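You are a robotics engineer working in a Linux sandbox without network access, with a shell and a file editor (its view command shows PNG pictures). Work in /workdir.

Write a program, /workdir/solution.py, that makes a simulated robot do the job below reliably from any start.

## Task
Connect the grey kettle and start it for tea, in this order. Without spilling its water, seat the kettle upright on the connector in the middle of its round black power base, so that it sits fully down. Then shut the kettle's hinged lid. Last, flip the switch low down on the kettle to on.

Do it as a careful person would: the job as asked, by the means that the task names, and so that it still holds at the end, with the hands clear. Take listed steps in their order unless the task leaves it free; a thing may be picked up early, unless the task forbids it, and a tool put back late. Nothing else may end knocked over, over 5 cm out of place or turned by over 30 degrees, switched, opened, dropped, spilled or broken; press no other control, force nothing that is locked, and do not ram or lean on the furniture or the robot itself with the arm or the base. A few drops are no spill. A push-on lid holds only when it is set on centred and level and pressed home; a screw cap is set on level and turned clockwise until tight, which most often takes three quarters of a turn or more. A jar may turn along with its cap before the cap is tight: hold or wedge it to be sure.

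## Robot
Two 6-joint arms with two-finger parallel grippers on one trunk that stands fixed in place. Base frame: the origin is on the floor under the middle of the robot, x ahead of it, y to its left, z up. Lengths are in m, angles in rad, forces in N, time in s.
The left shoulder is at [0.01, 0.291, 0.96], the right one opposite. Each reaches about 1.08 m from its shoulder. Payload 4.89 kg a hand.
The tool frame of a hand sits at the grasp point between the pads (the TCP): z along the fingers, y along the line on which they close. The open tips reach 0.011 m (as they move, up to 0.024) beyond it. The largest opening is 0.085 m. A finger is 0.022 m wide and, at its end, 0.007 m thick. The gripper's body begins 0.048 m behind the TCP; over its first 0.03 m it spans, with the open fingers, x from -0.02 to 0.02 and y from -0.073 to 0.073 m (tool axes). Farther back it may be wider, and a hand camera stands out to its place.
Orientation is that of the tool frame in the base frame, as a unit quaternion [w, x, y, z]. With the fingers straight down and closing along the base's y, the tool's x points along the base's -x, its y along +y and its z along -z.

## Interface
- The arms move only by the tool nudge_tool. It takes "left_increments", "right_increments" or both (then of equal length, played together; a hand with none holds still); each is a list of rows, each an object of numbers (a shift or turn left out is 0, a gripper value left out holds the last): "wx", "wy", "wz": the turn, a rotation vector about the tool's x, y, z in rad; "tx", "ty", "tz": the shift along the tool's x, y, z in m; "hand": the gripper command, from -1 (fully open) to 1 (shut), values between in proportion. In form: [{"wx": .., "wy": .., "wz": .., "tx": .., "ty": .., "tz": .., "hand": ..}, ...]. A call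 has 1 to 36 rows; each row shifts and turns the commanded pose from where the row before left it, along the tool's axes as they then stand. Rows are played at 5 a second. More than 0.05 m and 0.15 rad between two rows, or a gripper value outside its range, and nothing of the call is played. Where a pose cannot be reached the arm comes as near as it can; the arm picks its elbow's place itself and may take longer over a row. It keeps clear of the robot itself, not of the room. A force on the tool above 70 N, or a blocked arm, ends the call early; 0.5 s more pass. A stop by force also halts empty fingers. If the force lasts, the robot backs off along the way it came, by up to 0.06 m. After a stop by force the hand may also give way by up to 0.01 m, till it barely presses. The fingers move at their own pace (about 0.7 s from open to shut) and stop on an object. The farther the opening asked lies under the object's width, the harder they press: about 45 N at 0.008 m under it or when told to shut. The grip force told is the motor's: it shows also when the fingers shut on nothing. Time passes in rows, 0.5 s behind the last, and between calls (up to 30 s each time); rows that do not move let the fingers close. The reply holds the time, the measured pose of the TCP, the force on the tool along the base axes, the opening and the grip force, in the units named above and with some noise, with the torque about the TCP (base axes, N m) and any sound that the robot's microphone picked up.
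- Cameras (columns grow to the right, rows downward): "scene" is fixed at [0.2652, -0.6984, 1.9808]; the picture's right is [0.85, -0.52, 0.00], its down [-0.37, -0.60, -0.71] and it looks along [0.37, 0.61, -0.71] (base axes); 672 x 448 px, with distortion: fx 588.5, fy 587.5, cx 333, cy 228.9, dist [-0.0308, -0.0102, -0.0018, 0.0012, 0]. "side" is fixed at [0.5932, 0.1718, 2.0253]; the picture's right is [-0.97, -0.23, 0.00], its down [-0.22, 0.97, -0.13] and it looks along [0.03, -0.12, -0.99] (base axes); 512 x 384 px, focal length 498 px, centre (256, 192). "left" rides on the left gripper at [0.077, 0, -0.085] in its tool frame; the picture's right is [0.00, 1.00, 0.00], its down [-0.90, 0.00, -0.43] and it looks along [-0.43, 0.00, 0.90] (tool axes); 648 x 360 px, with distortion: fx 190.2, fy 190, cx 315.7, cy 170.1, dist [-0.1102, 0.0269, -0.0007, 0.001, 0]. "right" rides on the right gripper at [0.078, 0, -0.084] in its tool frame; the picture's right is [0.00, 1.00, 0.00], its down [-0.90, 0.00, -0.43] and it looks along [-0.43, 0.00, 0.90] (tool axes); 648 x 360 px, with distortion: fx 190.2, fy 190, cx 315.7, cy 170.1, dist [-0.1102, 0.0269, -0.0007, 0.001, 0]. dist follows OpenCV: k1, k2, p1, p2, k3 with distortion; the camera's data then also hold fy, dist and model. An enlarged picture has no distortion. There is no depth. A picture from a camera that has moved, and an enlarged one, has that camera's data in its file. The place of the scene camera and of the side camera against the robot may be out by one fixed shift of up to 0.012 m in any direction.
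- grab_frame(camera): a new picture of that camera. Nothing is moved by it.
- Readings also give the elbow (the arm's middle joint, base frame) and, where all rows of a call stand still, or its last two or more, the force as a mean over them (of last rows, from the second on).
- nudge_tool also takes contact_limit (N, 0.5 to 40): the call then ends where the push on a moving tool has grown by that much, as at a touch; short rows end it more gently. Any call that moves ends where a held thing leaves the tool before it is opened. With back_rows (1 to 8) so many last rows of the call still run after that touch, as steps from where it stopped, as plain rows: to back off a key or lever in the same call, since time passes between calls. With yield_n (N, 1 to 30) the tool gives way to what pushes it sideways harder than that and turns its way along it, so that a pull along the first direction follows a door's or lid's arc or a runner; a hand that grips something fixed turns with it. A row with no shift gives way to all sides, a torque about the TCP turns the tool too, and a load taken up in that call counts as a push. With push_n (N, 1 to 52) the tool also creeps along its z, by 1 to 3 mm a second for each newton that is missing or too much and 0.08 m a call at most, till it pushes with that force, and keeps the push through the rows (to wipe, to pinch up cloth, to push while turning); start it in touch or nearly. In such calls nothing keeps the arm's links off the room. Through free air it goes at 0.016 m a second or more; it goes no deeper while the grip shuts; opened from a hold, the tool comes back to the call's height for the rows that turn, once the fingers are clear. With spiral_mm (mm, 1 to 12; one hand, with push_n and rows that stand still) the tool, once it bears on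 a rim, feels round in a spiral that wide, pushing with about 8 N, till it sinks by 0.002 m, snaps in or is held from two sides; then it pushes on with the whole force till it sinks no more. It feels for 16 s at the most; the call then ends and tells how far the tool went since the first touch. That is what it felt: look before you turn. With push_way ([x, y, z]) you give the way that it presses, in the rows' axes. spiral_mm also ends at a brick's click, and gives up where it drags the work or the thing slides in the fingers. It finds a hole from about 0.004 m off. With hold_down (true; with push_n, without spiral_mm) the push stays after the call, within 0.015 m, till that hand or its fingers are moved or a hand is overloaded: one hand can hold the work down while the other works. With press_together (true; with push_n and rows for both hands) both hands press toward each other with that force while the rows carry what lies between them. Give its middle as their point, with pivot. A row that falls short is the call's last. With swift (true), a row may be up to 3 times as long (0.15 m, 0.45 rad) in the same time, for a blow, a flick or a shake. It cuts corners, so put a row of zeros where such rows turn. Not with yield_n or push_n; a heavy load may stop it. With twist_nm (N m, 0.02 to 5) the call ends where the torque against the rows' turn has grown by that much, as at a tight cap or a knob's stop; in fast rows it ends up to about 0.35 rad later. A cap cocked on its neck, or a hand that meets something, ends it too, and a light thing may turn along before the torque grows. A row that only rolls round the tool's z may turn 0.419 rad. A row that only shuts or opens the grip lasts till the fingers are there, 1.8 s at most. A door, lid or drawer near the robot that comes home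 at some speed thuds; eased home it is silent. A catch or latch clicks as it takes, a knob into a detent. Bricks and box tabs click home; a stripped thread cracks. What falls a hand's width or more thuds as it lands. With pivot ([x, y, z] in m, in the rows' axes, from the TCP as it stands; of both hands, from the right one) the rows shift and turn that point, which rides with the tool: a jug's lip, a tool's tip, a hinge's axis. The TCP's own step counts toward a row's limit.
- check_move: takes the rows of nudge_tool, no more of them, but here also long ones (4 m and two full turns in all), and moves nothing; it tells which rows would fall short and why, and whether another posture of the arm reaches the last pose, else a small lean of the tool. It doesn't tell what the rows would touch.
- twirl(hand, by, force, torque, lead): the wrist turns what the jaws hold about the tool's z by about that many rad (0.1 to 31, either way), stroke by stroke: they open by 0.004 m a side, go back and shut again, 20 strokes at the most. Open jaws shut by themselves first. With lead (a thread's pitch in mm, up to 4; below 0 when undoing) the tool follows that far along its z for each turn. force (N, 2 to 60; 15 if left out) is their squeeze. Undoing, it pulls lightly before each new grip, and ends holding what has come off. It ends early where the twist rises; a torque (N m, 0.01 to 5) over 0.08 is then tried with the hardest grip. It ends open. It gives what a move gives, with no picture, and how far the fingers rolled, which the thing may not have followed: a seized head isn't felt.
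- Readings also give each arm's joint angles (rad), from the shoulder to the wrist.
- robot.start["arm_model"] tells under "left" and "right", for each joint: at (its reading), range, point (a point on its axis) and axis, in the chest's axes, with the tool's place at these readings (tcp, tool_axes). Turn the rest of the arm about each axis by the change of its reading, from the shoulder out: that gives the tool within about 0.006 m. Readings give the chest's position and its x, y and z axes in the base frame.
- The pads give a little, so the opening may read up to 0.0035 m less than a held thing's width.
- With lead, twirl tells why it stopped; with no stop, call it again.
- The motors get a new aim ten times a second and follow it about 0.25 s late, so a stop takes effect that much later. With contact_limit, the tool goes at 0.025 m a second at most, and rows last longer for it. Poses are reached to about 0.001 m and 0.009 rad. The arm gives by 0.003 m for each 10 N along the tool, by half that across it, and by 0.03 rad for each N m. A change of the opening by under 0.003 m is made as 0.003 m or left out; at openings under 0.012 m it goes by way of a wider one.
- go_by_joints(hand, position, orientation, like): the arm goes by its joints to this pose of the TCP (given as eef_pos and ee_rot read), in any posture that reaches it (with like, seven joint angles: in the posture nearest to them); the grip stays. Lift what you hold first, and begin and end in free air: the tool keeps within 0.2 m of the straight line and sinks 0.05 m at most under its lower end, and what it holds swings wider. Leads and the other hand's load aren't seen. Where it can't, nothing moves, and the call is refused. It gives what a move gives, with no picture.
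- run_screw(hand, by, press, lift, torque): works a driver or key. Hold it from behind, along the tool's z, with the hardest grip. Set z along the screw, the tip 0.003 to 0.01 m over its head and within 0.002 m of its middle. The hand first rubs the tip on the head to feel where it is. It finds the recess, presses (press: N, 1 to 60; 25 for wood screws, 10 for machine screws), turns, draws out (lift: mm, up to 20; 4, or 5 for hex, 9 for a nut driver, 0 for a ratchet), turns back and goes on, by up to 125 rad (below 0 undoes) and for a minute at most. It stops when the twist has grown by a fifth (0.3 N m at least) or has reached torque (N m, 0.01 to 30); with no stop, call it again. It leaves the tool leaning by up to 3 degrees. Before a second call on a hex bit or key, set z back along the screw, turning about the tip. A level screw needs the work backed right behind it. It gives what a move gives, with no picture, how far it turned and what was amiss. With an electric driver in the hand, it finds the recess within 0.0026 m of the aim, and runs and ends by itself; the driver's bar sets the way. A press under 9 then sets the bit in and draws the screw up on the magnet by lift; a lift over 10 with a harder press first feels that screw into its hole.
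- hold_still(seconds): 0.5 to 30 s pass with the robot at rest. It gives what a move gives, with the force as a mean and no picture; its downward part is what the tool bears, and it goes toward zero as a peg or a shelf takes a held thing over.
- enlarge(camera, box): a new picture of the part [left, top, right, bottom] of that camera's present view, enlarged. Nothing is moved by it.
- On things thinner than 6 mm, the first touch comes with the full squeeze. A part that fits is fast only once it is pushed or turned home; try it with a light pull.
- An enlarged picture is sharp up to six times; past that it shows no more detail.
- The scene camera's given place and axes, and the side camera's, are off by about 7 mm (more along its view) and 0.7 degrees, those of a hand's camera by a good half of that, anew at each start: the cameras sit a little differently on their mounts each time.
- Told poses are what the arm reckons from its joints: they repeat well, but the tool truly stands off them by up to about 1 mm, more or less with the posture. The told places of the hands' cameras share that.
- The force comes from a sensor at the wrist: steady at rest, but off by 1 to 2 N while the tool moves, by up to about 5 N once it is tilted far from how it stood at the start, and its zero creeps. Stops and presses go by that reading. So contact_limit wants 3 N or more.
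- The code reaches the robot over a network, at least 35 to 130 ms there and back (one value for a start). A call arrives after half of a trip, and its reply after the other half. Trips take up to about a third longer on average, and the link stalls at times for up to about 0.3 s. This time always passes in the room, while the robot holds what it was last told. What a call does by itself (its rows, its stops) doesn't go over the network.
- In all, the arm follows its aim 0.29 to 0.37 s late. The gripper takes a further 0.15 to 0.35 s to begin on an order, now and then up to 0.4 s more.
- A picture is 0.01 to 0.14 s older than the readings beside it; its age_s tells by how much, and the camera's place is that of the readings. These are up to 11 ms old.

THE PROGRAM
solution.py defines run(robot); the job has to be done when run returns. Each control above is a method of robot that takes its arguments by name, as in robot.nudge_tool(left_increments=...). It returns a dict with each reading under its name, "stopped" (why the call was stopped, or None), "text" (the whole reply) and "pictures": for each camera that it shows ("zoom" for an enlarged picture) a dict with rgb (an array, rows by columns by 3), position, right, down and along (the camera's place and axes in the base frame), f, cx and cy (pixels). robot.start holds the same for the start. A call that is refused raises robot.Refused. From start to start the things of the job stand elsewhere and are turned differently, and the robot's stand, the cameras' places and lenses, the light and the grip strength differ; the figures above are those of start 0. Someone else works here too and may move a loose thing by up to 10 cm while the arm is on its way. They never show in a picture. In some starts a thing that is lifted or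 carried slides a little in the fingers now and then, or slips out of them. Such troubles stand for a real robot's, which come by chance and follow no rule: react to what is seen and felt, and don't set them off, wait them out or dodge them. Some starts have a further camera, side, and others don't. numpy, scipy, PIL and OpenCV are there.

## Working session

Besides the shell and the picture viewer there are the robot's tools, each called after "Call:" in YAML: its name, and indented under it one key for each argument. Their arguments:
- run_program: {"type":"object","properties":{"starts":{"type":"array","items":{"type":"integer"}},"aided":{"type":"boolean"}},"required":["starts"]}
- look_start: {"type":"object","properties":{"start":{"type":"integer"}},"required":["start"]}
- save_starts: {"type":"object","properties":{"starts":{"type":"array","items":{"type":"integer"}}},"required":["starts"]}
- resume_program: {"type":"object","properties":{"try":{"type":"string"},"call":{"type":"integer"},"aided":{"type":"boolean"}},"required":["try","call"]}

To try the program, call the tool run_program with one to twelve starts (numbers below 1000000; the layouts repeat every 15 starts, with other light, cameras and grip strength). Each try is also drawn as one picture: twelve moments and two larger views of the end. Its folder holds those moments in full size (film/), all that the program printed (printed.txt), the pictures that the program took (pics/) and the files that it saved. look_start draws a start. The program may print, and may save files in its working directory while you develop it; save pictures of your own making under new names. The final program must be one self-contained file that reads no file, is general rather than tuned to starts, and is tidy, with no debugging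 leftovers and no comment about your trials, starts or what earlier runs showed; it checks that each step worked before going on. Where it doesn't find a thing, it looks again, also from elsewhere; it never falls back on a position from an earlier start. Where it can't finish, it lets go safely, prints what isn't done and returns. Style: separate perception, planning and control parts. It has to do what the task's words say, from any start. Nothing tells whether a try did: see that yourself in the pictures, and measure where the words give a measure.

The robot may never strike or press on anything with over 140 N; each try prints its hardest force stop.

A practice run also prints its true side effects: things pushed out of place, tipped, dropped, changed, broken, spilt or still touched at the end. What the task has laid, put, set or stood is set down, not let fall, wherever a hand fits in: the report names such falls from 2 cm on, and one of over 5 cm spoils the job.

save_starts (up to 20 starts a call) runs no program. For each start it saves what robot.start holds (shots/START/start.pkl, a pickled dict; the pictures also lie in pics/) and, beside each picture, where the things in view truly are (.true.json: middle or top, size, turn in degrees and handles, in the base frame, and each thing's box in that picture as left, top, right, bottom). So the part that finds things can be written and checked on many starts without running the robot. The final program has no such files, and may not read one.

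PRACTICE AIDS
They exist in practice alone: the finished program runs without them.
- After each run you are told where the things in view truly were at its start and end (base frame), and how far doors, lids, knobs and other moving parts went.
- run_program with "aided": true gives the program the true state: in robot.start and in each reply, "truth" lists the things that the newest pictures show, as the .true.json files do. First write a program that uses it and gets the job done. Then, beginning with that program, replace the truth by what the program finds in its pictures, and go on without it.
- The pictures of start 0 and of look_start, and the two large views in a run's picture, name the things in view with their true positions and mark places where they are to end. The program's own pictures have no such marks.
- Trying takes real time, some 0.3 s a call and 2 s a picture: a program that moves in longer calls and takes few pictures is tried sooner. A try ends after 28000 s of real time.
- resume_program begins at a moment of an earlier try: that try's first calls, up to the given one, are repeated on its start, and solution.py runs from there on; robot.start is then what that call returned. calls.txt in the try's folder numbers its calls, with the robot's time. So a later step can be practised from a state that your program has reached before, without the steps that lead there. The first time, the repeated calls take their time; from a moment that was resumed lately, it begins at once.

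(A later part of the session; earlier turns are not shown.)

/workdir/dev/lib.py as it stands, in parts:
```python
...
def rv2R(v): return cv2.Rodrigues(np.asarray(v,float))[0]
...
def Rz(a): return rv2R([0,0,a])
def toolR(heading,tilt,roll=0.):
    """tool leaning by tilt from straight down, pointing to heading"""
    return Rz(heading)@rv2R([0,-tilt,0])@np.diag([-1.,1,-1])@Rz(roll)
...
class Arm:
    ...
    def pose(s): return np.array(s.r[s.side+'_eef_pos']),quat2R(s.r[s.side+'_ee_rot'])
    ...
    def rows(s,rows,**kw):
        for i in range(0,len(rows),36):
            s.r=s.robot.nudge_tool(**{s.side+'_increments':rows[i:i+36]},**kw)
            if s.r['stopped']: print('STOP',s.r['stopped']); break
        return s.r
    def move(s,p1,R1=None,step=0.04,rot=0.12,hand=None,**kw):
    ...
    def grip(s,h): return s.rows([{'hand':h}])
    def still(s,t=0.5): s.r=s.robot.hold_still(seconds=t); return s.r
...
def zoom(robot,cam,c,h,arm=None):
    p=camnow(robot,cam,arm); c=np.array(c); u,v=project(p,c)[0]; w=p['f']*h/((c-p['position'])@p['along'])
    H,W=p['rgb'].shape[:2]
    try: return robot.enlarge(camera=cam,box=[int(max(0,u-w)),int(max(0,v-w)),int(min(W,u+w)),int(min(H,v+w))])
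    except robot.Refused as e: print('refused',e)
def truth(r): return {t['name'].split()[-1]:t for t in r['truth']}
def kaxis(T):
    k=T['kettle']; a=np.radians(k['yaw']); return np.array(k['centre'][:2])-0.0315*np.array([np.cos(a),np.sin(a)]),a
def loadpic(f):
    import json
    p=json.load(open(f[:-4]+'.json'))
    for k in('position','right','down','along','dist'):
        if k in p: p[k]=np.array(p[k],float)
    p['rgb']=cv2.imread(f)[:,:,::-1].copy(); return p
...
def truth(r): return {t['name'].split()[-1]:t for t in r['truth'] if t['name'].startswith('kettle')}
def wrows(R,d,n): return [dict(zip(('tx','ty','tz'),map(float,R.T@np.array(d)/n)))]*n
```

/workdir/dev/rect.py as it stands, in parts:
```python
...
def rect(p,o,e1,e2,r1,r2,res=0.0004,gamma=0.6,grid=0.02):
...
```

Call:
run_program:
  starts: [11]
  aided: true

```text
start 11: the program ran to its end; ended at 135 s after 106 calls; force stops 1, the hardest at 83 N; side effects: none; picture: runs/006_start11/film.png
truly, at the start (base frame, m): kettle middle [0.484, 0.008, 0.998], turned 179.0 degrees; kettle base middle [0.74, 0.217, 0.911], turned -94.0 degrees; kettle lid middle [0.462, 0.007, 1.156], turned to 82.0 degrees (shut 0.0, open 82.0); kettle switch middle [0.462, 0.105, 0.922], turned to 0.0 degrees (shut 0.0, open 14.0)
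truly, at the end (base frame, m): kettle middle [0.381, 0.021, 0.998], turned -173.0 degrees; kettle base middle [0.74, 0.217, 0.911], turned -94.0 degrees; kettle lid middle [0.409, 0.024, 1.102], turned to 2.8 degrees (shut 0.0, open 82.0); kettle switch middle [0.345, 0.114, 0.922], turned to 0.0 degrees (shut 0.0, open 14.0)
truly, parts that move: kettle lid turns from 0 (shut) to 82 (open) degrees: 82 at the start, 2.8 to 82 on the way, 2.8 at the end; kettle switch turns from 0 (shut) to 14 (open) degrees: 0 at the start, 0 to 0 on the way, 0 at the end; sandwich press lid turns from 0 (shut) to 100 (open) degrees: -0 at the start, -0 to -0 on the way, -0 at the end
  K  [0.384, 0.019, 1.036] yaw -176.0 tilt 8 [0.924, 1.148] [[0.293, 0.013, 1.064]] lid [2.8]
level      t=67.6 p=[0.3404 0.0157 1.1094] z=[ 0.6071  0.0408 -0.7936] F=[  0.6  -0.1 -14.4] T=[-0.09  0.88 -0.01] w=0.0232 g=28.0 
    K  [0.391, 0.019, 1.041] yaw -176.0 tilt 1 [0.941, 1.142] [[0.298, 0.012, 1.058]] lid [2.8]
    K shaken [0.368, 0.022, 1.028] yaw -176.0 tilt 20 [0.895, 1.161] [[0.285, 0.016, 1.074]] lid [2.8]
0.086 0.16 30 t=83.6 p=[0.3381 0.016  1.0596] z=[ 0.494   0.0362 -0.8687] F=[ 0.7  0.1 -3. ] T=[-0.01  0.03  0.01] w=0.026 g=20.2 
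lift       t=86.1 p=[0.3378 0.0159 1.1075] z=[ 0.4997  0.0306 -0.8657] F=[  0.6   0.  -11.6] T=[ 0.02  0.14 -0.03] w=0.0232 g=18.9 
    K  [0.364, 0.018, 1.032] yaw -176.0 tilt 24 [0.898, 1.166] [[0.285, 0.012, 1.084]] lid [2.8]
level      t=88.3 p=[0.3378 0.0157 1.1057] z=[ 0.6656  0.0511 -0.7445] F=[ -1.1   0.2 -10.2] T=[-0.1   0.37 -0.06] w=0.0232 g=17.7 
    K  [0.366, 0.018, 1.031] yaw -176.0 tilt 22 [0.898, 1.163] [[0.285, 0.012, 1.08]] lid [2.8]
    K shaken [0.367, 0.022, 1.031] yaw -174.0 tilt 22 [0.896, 1.165] [[0.287, 0.014, 1.08]] lid [2.8]
0.082 0.165 24 t=102.6 p=[0.3357 0.0167 1.0644] z=[ 0.4013  0.0437 -0.9149] F=[ 0.1 -0.1 -0.1] T=[-0.04 -0.06  0.04] w=0.0244 g=25.7 
lift       t=105.1 p=[0.3361 0.0166 1.1096] z=[ 0.3979  0.0416 -0.9165] F=[  0.1   0.1 -14.2] T=[-0.07  0.76  0.  ] w=0.0232 g=27.2 
    K  [0.38, 0.021, 1.039] yaw -174.0 tilt 5 [0.932, 1.146] [[0.289, 0.011, 1.062]] lid [2.8]
level      t=106.4 p=[0.3359 0.0168 1.1095] z=[ 0.4761  0.0537 -0.8777] F=[ -0.2   0.5 -13.6] T=[-0.14  0.89 -0.03] w=0.0232 g=27.9 
    K  [0.386, 0.022, 1.043] yaw -174.0 tilt 0 [0.945, 1.142] [[0.293, 0.012, 1.058]] lid [2.8]
    K shaken [0.38, 0.021, 1.038] yaw -174.0 tilt 6 [0.93, 1.147] [[0.289, 0.011, 1.063]] lid [2.8]
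0.087 0.168 38 t=121.8 p=[0.3273 0.0151 1.0683] z=[ 0.611   0.0754 -0.7881] F=[ 0.3  0.8 -0.1] T=[-0.06  0.03 -0.05] w=0.0232 g=27.7 
lift       t=124.2 p=[0.3274 0.015  1.1128] z=[ 0.6059  0.0758 -0.792 ] F=[  0.5   1.1 -14.1] T=[-0.09  0.59 -0.04] w=0.0232 g=28.0 
    K  [0.364, 0.019, 1.032] yaw -173.0 tilt 13 [0.913, 1.152] [[0.276, 0.008, 1.067]] lid [2.8]
level      t=125.6 p=[0.3271 0.0144 1.113 ] z=[ 0.7663  0.0975 -0.6351] F=[  0.4   0.5 -13.3] T=[-0.04  0.3  -0.05] w=0.0232 g=27.3 
    K  [0.352, 0.018, 1.029] yaw -173.0 tilt 21 [0.899, 1.159] [[0.27, 0.007, 1.076]] lid [2.8]
    K shaken [0.35, 0.023, 1.029] yaw -172.0 tilt 22 [0.894, 1.165] [[0.269, 0.01, 1.077]] lid [2.8]
```

```bash
cd /workdir; D=$(ls -d runs/* | tail -1); cut -c1-150 $D/printed.txt | sed -e 's/p=.*z=\[/z=[/' -e 's/\[\[.*\]\]//' | head -30
```

```text
0.087 0.17 30 t=9.6 z=[ 0.5023 -0.0129 -0.8646] F=[-0.2  1.2  0.3] T=[-0.05  0.02  0.01] w=0.0232 g=27.7 
lift       t=12.2 z=[ 0.4946 -0.0162 -0.869 ] F=[  0.4   0.2 -14.4] T=[-0.02  0.4  -0.05] w=0.0232 g=28.0 
    K  [0.456, 0.007, 1.029] yaw 179.0 tilt 18 [0.902, 1.157]  lid [81.4]
level      t=13.7 z=[ 0.6728 -0.0214 -0.7395] F=[  0.2   0.8 -13.7] T=[-0.01  0.23 -0.08] w=0.0237 g=27.3 
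    K  [0.452, 0.007, 1.029] yaw 178.0 tilt 21 [0.898, 1.161]  lid [81.5]
    K shaken [0.452, 0.014, 1.03] yaw 180.0 tilt 22 [0.894, 1.166]  lid [81.4]
0.081 0.17 30 t=27.4 z=[ 0.5038 -0.0141 -0.8637] F=[-1.  -0.9 -0.3] T=[-0.06  0.   -0.08] w=0.0232 g=27.5 
lift       t=29.9 z=[ 0.5001 -0.0121 -0.8659] F=[  0.    0.4 -14.8] T=[ 0.02  0.74 -0.02] w=0.0232 g=28.3 
    K  [0.481, 0.007, 1.04] yaw 178.0 tilt 3 [0.937, 1.143]  lid [81.7]
level      t=31.4 z=[ 0.5496 -0.0149 -0.8353] F=[  1.7  -0.7 -13.3] T=[-0.03  0.49 -0.06] w=0.0232 g=27.0 
    K  [0.468, 0.007, 1.032] yaw 178.0 tilt 15 [0.91, 1.155]  lid [81.5]
    K shaken [0.458, 0.01, 1.03] yaw 179.0 tilt 22 [0.897, 1.163]  lid [81.3]
0.084 0.175 30 t=46.0 z=[ 0.502  -0.0229 -0.8646] F=[ 0.6 -0.1 -0.3] T=[-0.03 -0.32  0.06] w=0.0237 g=27.6 
lift       t=48.6 z=[ 0.4948 -0.0233 -0.8687] F=[  0.6  -0.2 -14.1] T=[ 0.02  0.64 -0.02] w=0.0237 g=27.6 
    K  [0.466, 0.008, 1.034] yaw 178.0 tilt 12 [0.916, 1.153]  lid [81.5]
level      t=50.0 z=[ 0.6744 -0.0305 -0.7378] F=[  0.6   0.  -13. ] T=[-0.01  0.26 -0.01] w=0.0237 g=27.9 
    K  [0.45, 0.008, 1.032] yaw 178.0 tilt 24 [0.898, 1.166]  lid [81.3]
    K shaken [0.449, 0.014, 1.033] yaw 179.0 tilt 25 [0.894, 1.171]  lid [81.3]
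STOP stopped in row 9 (left hand): the force on the tool passed its limit at 83 N (the readings are from after the stop); the commanded pose is now th
0.085 0.165 30 t=63.6 z=[ 0.4996  0.0331 -0.8656] F=[ 0.8  0.1 -0.4] T=[-0.01 -0.05 -0.02] w=0.0239 g=26.8 
lift       t=66.2 z=[ 0.4924  0.0319 -0.8698] F=[  0.4   0.5 -14. ] T=[-0.11  0.64 -0.04] w=0.0232 g=27.5 
    K  [0.384, 0.019, 1.036] yaw -176.0 tilt 8 [0.924, 1.148]  lid [2.8]
level      t=67.6 z=[ 0.6071  0.0408 -0.7936] F=[  0.6  -0.1 -14.4] T=[-0.09  0.88 -0.01] w=0.0232 g=28.0 
    K  [0.391, 0.019, 1.041] yaw -176.0 tilt 1 [0.941, 1.142]  lid [2.8]
    K shaken [0.368, 0.022, 1.028] yaw -176.0 tilt 20 [0.895, 1.161]  lid [2.8]
0.086 0.16 30 t=83.6 z=[ 0.494   0.0362 -0.8687] F=[ 0.7  0.1 -3. ] T=[-0.01  0.03  0.01] w=0.026 g=20.2 
lift       t=86.1 z=[ 0.4997  0.0306 -0.8657] F=[  0.6   0.  -11.6] T=[ 0.02  0.14 -0.03] w=0.0232 g=18.9 
    K  [0.364, 0.018, 1.032] yaw -176.0 tilt 24 [0.898, 1.166]  lid [2.8]
level      t=88.3 z=[ 0.6656  0.0511 -0.7445] F=[ -1.1   0.2 -10.2] T=[-0.1   0.37 -0.06] w=0.0232 g=17.7 
    K  [0.366, 0.018, 1.031] yaw -176.0 tilt 22 [0.898, 1.163]  lid [2.8]
```

```bash
cd /workdir/dev; cat > e2.py <<'E'
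def run(robot):
    L=Arm(robot,'left'); Rr=Arm(robot,'right'); T=truth(robot.start)
    Rr.move([0.3,-0.4,1.35]); L.r=Rr.r
    K=lambda:truth(robot.grab_frame(camera='scene'))
    for (r,z,tilt) in [(0.081,0.166,24),(0.084,0.166,24),(0.081,0.169,24),(0.081,0.163,24),(0.080,0.166,21),(0.083,0.166,21),(0.080,0.169,21),(0.080,0.163,21),(0.079,0.166,18),(0.078,0.166,15)]:
        ax,yaw=kaxis(T); e=np.array([np.cos(yaw),np.sin(yaw),0]); g=np.r_[ax,0.9+z]+r*e; R=toolR(yaw+np.pi,np.radians(tilt))
        L.move(g-0.06*R[:,2]+0.02*e,R,hand=-0.1); L.move(g+0.01*e,R,step=0.02); L.move(g,R,step=0.005)
        L.grip(1); w0=L.r['left_width']; T0=K(); 
        L.rows(wrows(R,[0,0,0.05],10)); out=[]
        def rec():
            T=K(); out.append(f"{T['kettle']['tilt']:2d}deg {L.T()[1]:.2f}Nm w{L.r['left_width']*1e3:.1f} g{L.r['left_grip_force']:.0f}"); return T
        rec()
        L.rows([{'wy':-0.023}]*3); R2=R@rv2R([0,-0.069,0]); rec()
        L.rows(wrows(R2,[0,0,0.03],1)+wrows(R2,[0,0,-0.03],1)+wrows(R2,-0.04*e,1)+wrows(R2,0.04*e,1)+[{'ty':0.04},{'ty':-0.04}]); T=rec()
        print(r,z,tilt,f'w0 {w0*1e3:.1f} lid',T0['lid']['now'],T['lid']['now'],'|',' | '.join(out))
        th=np.radians(T['kettle']['tilt']); low=T['kettle']['foot_top_z'][0]
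        L.rows([{'wy':0.023}]*3)
        goal=g.copy(); goal[:2]=np.array([0.5155,0.0075])+r*e[:2]
        arm=lambda a:(0.15*np.cos(a)-0.18*np.sin(a))*e+[0,0,0.15*np.sin(a)+0.18*np.cos(a)]
        th+=0.06; pts=[goal+arm(a)-arm(0) for a in np.linspace(th,0,8)]
        L.move(pts[0],R,step=0.01); rows=[]
        for a,b in zip(pts,pts[1:]): rows+=wrows(R,b-a,1)
        L.rows(rows,contact_limit=25)
        L.grip(-0.1); L.rows(wrows(R,0.01*e,1)+[{'tz':-0.03}]*2); T=K()
E
cat lib.py e2.py > ../solution.py
```

```text
(no output)
```

Call:
run_program:
  starts: [11]
  aided: true

```text
start 11: the program ran to its end; ended at 216 s after 171 calls; force stops 0; side effects: none; picture: runs/007_start11/film.png
truly, at the start (base frame, m): kettle middle [0.484, 0.008, 0.998], turned 179.0 degrees; kettle base middle [0.74, 0.217, 0.911], turned -94.0 degrees; kettle lid middle [0.462, 0.007, 1.156], turned to 82.0 degrees (shut 0.0, open 82.0); kettle switch middle [0.462, 0.105, 0.922], turned to 0.0 degrees (shut 0.0, open 14.0)
truly, at the end (base frame, m): kettle middle [0.483, 0.009, 0.998], turned 178.0 degrees; kettle base middle [0.74, 0.217, 0.911], turned -94.0 degrees; kettle lid middle [0.511, 0.008, 1.102], turned to 2.8 degrees (shut 0.0, open 82.0); kettle switch middle [0.462, 0.107, 0.922], turned to 0.0 degrees (shut 0.0, open 14.0); sandwich press lid middle [0.794, -0.06, 0.993], turned to -0.0 degrees (shut 0.0, open 100.0); sandwich press middle [0.817, -0.06, 0.934], turned -90.0 degrees
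truly, parts that move: kettle lid turns from 0 (shut) to 82 (open) degrees: 82 at the start, 2.8 to 82 on the way, 2.8 at the end; kettle switch turns from 0 (shut) to 14 (open) degrees: 0 at the start, 0 to 0 on the way, 0 at the end; sandwich press lid turns from 0 (shut) to 100 (open) degrees: -0 at the start, -0 to -0 on the way, -0 at the end
0.081 0.166 24 w0 23.7 lid 2.8 2.8 |  1deg 0.86Nm w23.2 g27 |  3deg 0.84Nm w23.2 g28 | 13deg 0.54Nm w23.2 g27
0.084 0.166 24 w0 23.7 lid 2.8 2.8 |  8deg 0.70Nm w23.2 g28 |  4deg 0.81Nm w23.2 g28 | 21deg 0.39Nm w23.2 g28
0.081 0.169 24 w0 23.2 lid 2.8 2.9 |  3deg 0.82Nm w23.2 g28 |  1deg 0.85Nm w23.2 g28 | 23deg 0.29Nm w23.2 g27
0.081 0.163 24 w0 23.7 lid 2.8 2.8 |  6deg 0.16Nm w23.9 g28 |  6deg 0.12Nm w23.9 g28 |  6deg 0.06Nm w23.9 g28
STOP stopped in row 5 (left hand): the force on the tool changed by as much as was asked; the commanded pose now lies on the row's line, as far along as the tool got
0.08 0.166 21 w0 23.7 lid 2.8 2.8 |  2deg 0.85Nm w23.2 g28 |  2deg 0.92Nm w23.2 g28 |  8deg 0.75Nm w23.2 g28
0.083 0.166 21 w0 23.9 lid 2.8 2.8 |  8deg 0.73Nm w23.2 g28 |  4deg 0.82Nm w23.2 g28 |  8deg 0.73Nm w23.2 g27
0.08 0.169 21 w0 23.2 lid 2.8 2.8 |  3deg 0.90Nm w23.2 g28 |  1deg 0.95Nm w23.2 g27 | 24deg 0.31Nm w23.2 g28
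0.08 0.163 21 w0 23.7 lid 2.8 2.8 |  0deg 0.91Nm w23.7 g27 |  4deg 0.99Nm w23.7 g26 |  5deg 0.83Nm w23.2 g28
0.079 0.166 18 w0 23.9 lid 2.8 2.8 |  3deg 0.91Nm w23.2 g27 |  1deg 0.89Nm w23.2 g28 |  1deg 0.96Nm w23.2 g28
0.078 0.166 15 w0 23.9 lid 2.8 2.8 |  2deg 0.87Nm w23.2 g28 |  2deg 0.90Nm w23.2 g27 |  1deg 0.91Nm w23.2 g28
```

```bash
cd /workdir/dev; cat > e2.py <<'E'
def run(robot):
    L=Arm(robot,'left'); Rr=Arm(robot,'right'); T=truth(robot.start)
    Rr.move([0.3,-0.4,1.35]); L.r=Rr.r
    cam=robot.start['pictures']['scene']
    # tool held so that the scene camera looks along its closing axis, then along x
    p=np.array([0.5,0.15,1.2]); d=p+[0,0,0.06]-cam['position']; d/=np.linalg.norm(d)
    z=np.array([0,0,-1.]); z=z-0.6*d*(z@d); z/=np.linalg.norm(z); y=d-z*(d@z); y/=np.linalg.norm(y); R=np.c_[np.cross(y,z),y,z]
    L.move([0.4,0.2,1.35]); L.move(p+[0,0,0.1],R,hand=0.45); L.move(p); L.still()
    zoom(robot,'scene',p-0.08*R[:,2],0.13); pickle.dump(L.pose(),open('pose0.pkl','wb'))
    L.move(p,R@Rz(1.57)); L.still()
    zoom(robot,'scene',p-0.08*R[:,2],0.13); pickle.dump(L.pose(),open('pose1.pkl','wb'))
    L.grip(1); zoom(robot,'scene',p-0.08*R[:,2],0.13); pickle.dump(L.pose(),open('pose2.pkl','wb'))
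E
cat lib.py e2.py > ../solution.py
```

```text
(no output)
```

Call:
run_program:
  starts: [8]
  aided: true

```text
start 8: the program ran to its end; ended at 14 s after 11 calls; force stops 0; side effects: none; picture: runs/008_start8/film.png
truly, at the start (base frame, m): kettle middle [0.558, -0.051, 0.998], turned 130.0 degrees; kettle base middle [1.004, 0.243, 0.911], turned -36.0 degrees; kettle lid middle [0.543, -0.034, 1.156], turned to 82.0 degrees (shut 0.0, open 82.0); kettle switch middle [0.617, 0.029, 0.922], turned to 0.0 degrees (shut 0.0, open 14.0)
truly, at the end (base frame, m): kettle middle [0.558, -0.051, 0.998], turned 130.0 degrees; kettle base middle [1.004, 0.243, 0.911], turned -36.0 degrees; kettle lid middle [0.543, -0.034, 1.156], turned to 82.0 degrees (shut 0.0, open 82.0); kettle switch middle [0.617, 0.029, 0.922], turned to 0.0 degrees (shut 0.0, open 14.0)
truly, parts that move: kettle lid turns from 0 (shut) to 82 (open) degrees: 82 at the start, 82 to 82 on the way, 82 at the end; kettle switch turns from 0 (shut) to 14 (open) degrees: 0 at the start, 0 to 0 on the way, 0 at the end
```

```bash
cd /workdir/dev; D=$(ls -d ../runs/* | tail -1); ls $D; python3 -c "
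from rect import *
import glob
f=sorted(glob.glob('$D/pics/*zoom.png')); ims=[]
for i in range(3):
    p,R=pickle.load(open(glob.glob('$D/**/pose%d.pkl'%i,recursive=True)[0],'rb'))
    ims.append(rect(loadpic(f[i]),p,R[:,0] if i==0 else R[:,1],-R[:,2],(-0.11,0.13),(-0.04,0.24),res=0.0004,gamma=0.5))
cv2.imwrite('../view/a.png',np.hstack(ims))"
```

```text
calls.txt
film
film.png
pics
pose0.pkl
pose1.pkl
pose2.pkl
printed.txt
solution.py
```

View /workdir/view/a.png

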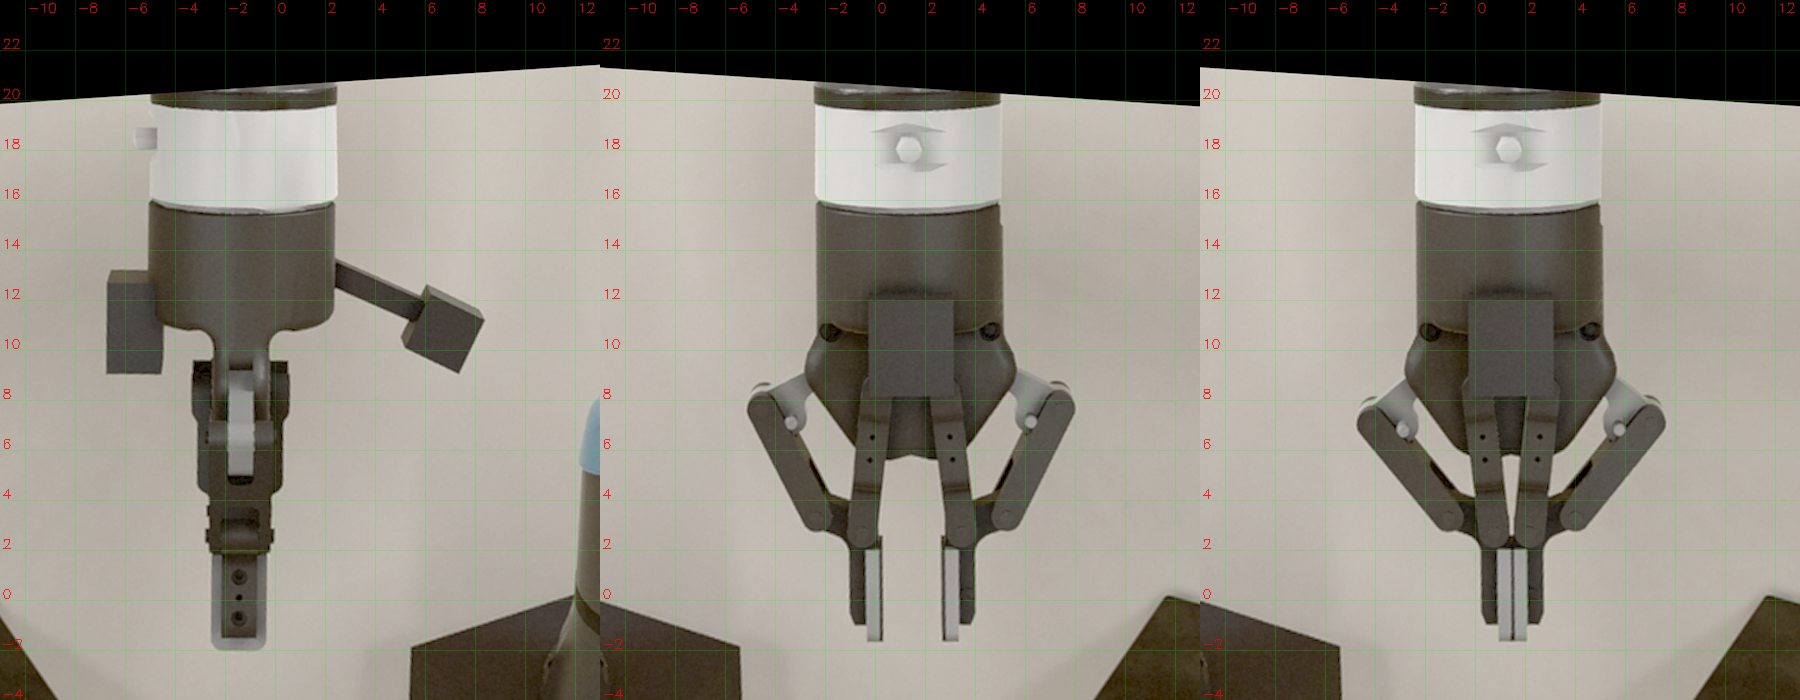

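```bash
cd /workdir/dev; cat > e2.py <<'E'
def run(robot):
    L=Arm(robot,'left'); Rr=Arm(robot,'right'); T=truth(robot.start)
    Rr.move([0.3,-0.4,1.35]); L.r=Rr.r
    K=lambda:truth(robot.grab_frame(camera='scene'))
    L.move([0.33,0.05,1.3])
    for (r,z,tilt,lean) in [(0.084,0.167,31,0),(0.084,0.164,31,0),(0.0845,0.162,31,0),(0.082,0.164,31,0),(0.083,0.164,29,0),(0.083,0.166,29,0),(0.083,0.164,27,0),(0.082,0.166,25,18),(0.082,0.166,22,22)]:
        ax,yaw=kaxis(T); e=np.array([np.cos(yaw),np.sin(yaw),0]); g=np.r_[ax,0.9+z]+r*e; R=toolR(yaw+np.pi,np.radians(tilt))
        if lean:
            Q=rv2R(e*np.radians(lean)); c=np.r_[ax,0.9+0.1825]; g=c+Q@(g-c); R=Q@R
        L.move(g-0.06*R[:,2]+0.025*e,R,hand=-0.1); L.move(g+0.015*e,R,step=0.02); L.move(g,R,step=0.004)
        L.grip(1); w0=L.r['left_width']; T0=K(); 
        L.rows(wrows(R,[0,0,0.05],10)); out=[]
        def rec():
            T=truth(L.r); out.append(f"{T['kettle']['tilt']:2d}deg {L.T()[1]:.2f}Nm g{L.r['left_grip_force']:.0f}"); return T
        rec()
        for s in (0.006,0.012,0.02,0.03):
            L.rows(wrows(R,[0,0,s],1)+wrows(R,[0,0,-s],1)+wrows(R,-1.3*s*e,1)+wrows(R,1.3*s*e,1)+[{'ty':s},{'ty':-s}]); T=rec()
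        print(r,z,tilt,lean,f'w0 {w0*1e3:.1f} lid',T0['lid']['now'],T['lid']['now'],'|',' | '.join(out))
        th=np.radians(T['kettle']['tilt'])
        goal=g.copy(); goal[:2]+=np.array([0.5155,0.0075])-ax
        arm=lambda a:(0.15*np.cos(a)-0.18*np.sin(a))*e+[0,0,0.15*np.sin(a)+0.18*np.cos(a)]
        pts=[goal+arm(a)-arm(0)+[0,0,0.002+a*0.02] for a in np.linspace(th,0,8)]
        L.move(np.r_[pts[0][:2],L.pose()[0][2]],R,step=0.01); L.move(pts[0],R,step=0.01); rows=[]
        for a,b in zip(pts,pts[1:]): rows+=wrows(R,b-a,1)
        L.rows(rows,contact_limit=25)
        L.grip(-0.1); L.rows(wrows(R,0.015*e,1)+[{'tz':-0.03}]*2); T=K()
E
cat lib.py e2.py > ../solution.py
```

```text
(no output)
```

Call:
run_program:
  starts: [11]
  aided: true

```text
start 11: the program ran to its end; ended at 240 s after 146 calls; force stops 2, the hardest at 84 N; side effects: none; picture: runs/009_start11/film.png
truly, at the start (base frame, m): kettle middle [0.484, 0.008, 0.998], turned 179.0 degrees; kettle base middle [0.74, 0.217, 0.911], turned -94.0 degrees; kettle lid middle [0.462, 0.007, 1.156], turned to 82.0 degrees (shut 0.0, open 82.0); kettle switch middle [0.462, 0.105, 0.922], turned to 0.0 degrees (shut 0.0, open 14.0)
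truly, at the end (base frame, m): kettle middle [0.487, 0.0, 0.998], turned -178.0 degrees; kettle base middle [0.74, 0.217, 0.911], turned -94.0 degrees; kettle lid middle [0.515, 0.0, 1.102], turned to 2.9 degrees (shut 0.0, open 82.0); kettle switch middle [0.46, 0.095, 0.922], turned to 0.0 degrees (shut 0.0, open 14.0); sandwich press lid middle [0.793, -0.06, 0.993], turned to -0.0 degrees (shut 0.0, open 100.0)
truly, parts that move: kettle lid turns from 0 (shut) to 82 (open) degrees: 82 at the start, 2.8 to 82 on the way, 2.9 at the end; kettle switch turns from 0 (shut) to 14 (open) degrees: 0 at the start, 0 to 0 on the way, 0 at the end; sandwich press lid turns from 0 (shut) to 100 (open) degrees: -0 at the start, -0 to -0 on the way, -0 at the end; top drawer slides from 0 (shut) to 475 (open) mm: 0 at the start, 0 to 0 on the way, 0 at the end; kitchen scale tare button slides from 0 (shut) to 2 (open) mm: -0 at the start, -0 to -0 on the way, -0 at the end
0.084 0.167 31 0 w0 23.2 lid 82.0 81.7 |  5deg 0.71Nm g28 |  5deg 0.80Nm g28 |  5deg 0.85Nm g28 | 10deg 0.74Nm g28 | 14deg 0.42Nm g28
0.084 0.164 31 0 w0 24.4 lid 81.9 81.7 |  4deg 0.80Nm g27 |  4deg 0.83Nm g27 |  4deg 0.83Nm g27 |  4deg 0.86Nm g27 |  6deg 0.68Nm g27
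0.0845 0.162 31 0 w0 25.5 lid 81.9 81.5 |  4deg 0.79Nm g25 |  4deg 0.84Nm g25 |  4deg 0.84Nm g25 |  5deg 0.71Nm g25 | 22deg 0.53Nm g26
0.082 0.164 31 0 w0 23.7 lid 81.9 81.7 |  1deg 0.90Nm g28 |  1deg 0.87Nm g27 |  1deg 0.87Nm g28 |  9deg 0.65Nm g28 | 11deg 0.86Nm g28
0.083 0.164 29 0 w0 24.4 lid 81.5 81.9 |  2deg 0.84Nm g26 |  2deg 0.87Nm g26 |  2deg 0.82Nm g26 |  2deg 0.83Nm g27 |  3deg 0.87Nm g27
STOP stopped in row 10 (left hand): the held thing left the tool; the commanded pose is now the measured one
0.083 0.166 29 0 w0 23.7 lid 81.5 2.8 |  0deg 0.03Nm g22 |  0deg 0.07Nm g23 |  0deg -0.04Nm g23 |  0deg 0.04Nm g23 |  0deg 0.08Nm g23
STOP stopped in row 5 (left hand): the force on the tool passed its limit at 84 N (the readings are from after the stop); the commanded pose is now the measured one
0.083 0.164 27 0 w0 23.9 lid 2.8 2.8 |  3deg 0.87Nm g27 |  3deg 0.94Nm g27 |  3deg 0.93Nm g27 | 17deg 0.61Nm g28 | 18deg 0.61Nm g28
STOP stopped in row 10 (left hand): the held thing left the tool; the commanded pose is now the measured one
0.082 0.166 25 18 w0 23.7 lid 2.8 2.9 |  0deg 0.10Nm g23 |  0deg 0.13Nm g22 |  0deg 0.12Nm g23 |  0deg 0.15Nm g23 |  0deg 0.17Nm g22
STOP stopped in row 5 (left hand): the force on the tool passed its limit at 84 N (the readings are from after the stop); the commanded pose is now the measured one
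0.082 0.166 22 22 w0 23.7 lid 2.8 2.8 |  2deg 1.00Nm g28 |  2deg 1.03Nm g28 | 16deg 0.67Nm g28 | 16deg 0.73Nm g28 | 21deg 0.09Nm g28
```

```bash
cd /workdir/dev; cat > e2.py <<'E'
def run(robot):
    L=Arm(robot,'left'); Rr=Arm(robot,'right'); T=truth(robot.start)
    Rr.move([0.3,-0.4,1.35]); L.r=Rr.r
    K=lambda:truth(robot.grab_frame(camera='scene'))
    L.move([0.33,0.05,1.3]); ax0,_=kaxis(T)
    for (r,z,tilt) in [(0.083,0.164,30)]*4:
        ax,yaw=kaxis(T); e=np.array([np.cos(yaw),np.sin(yaw),0]); g=np.r_[ax,0.9+z]+r*e; R=toolR(yaw+np.pi,np.radians(tilt))
        L.move(g-0.06*R[:,2]+0.025*e,R,hand=-0.1); L.move(g+0.015*e,R,step=0.02); L.move(g,R,step=0.004)
        L.grip(1); w0=L.r['left_width']; out=[]
        def rec():
            T=truth(L.r); out.append(f"{T['kettle']['tilt']}d {T['kettle']['foot_top_z'][0]*1e3-900:.0f}mm {L.T()[1]:.1f}Nm w{L.r['left_width']*1e3:.1f}"+(' '+str(L.r['sound']) if 'sound' in L.r else '')); return T
        for d,n in [([0,0,0.02],4),([0,0,0.02],4),([0,0.1,0],15),([0,-0.1,0],15),([0,0,0.03],4),([0,0,-0.03],4)]:
            L.rows(wrows(R,d,n)); T=rec()
            if L.r['stopped']: print(L.r['text'][-300:].replace('\n',';')[-100:]); break
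        print(f"g{L.r['left_grip_force']:.0f} lid",T.get('lid',{}).get('now'),'|'.join(out))
        if not L.r['stopped']:
            th=np.radians(T['kettle']['tilt']); goal=g.copy(); goal[:2]+=ax0-ax
            arm=lambda a:(0.15*np.cos(a)-0.18*np.sin(a))*e+[0,0,0.15*np.sin(a)+0.18*np.cos(a)]
            pts=[goal+arm(a)-arm(0)+[0,0,0.002+a*0.02] for a in np.linspace(th,0,8)]
            L.move(np.r_[pts[0][:2],L.pose()[0][2]],R,step=0.01); L.move(pts[0],R,step=0.01,contact_limit=25); rows=[]
            for a,b in zip(pts,pts[1:]): rows+=wrows(R,b-a,1)
            L.rows(rows,contact_limit=25)
        L.grip(-0.1); L.rows(wrows(R,0.015*e,1)+[{'tz':-0.03}]*2); T=K()
E
cat lib.py e2.py > ../solution.py
```

```text
(no output)
```

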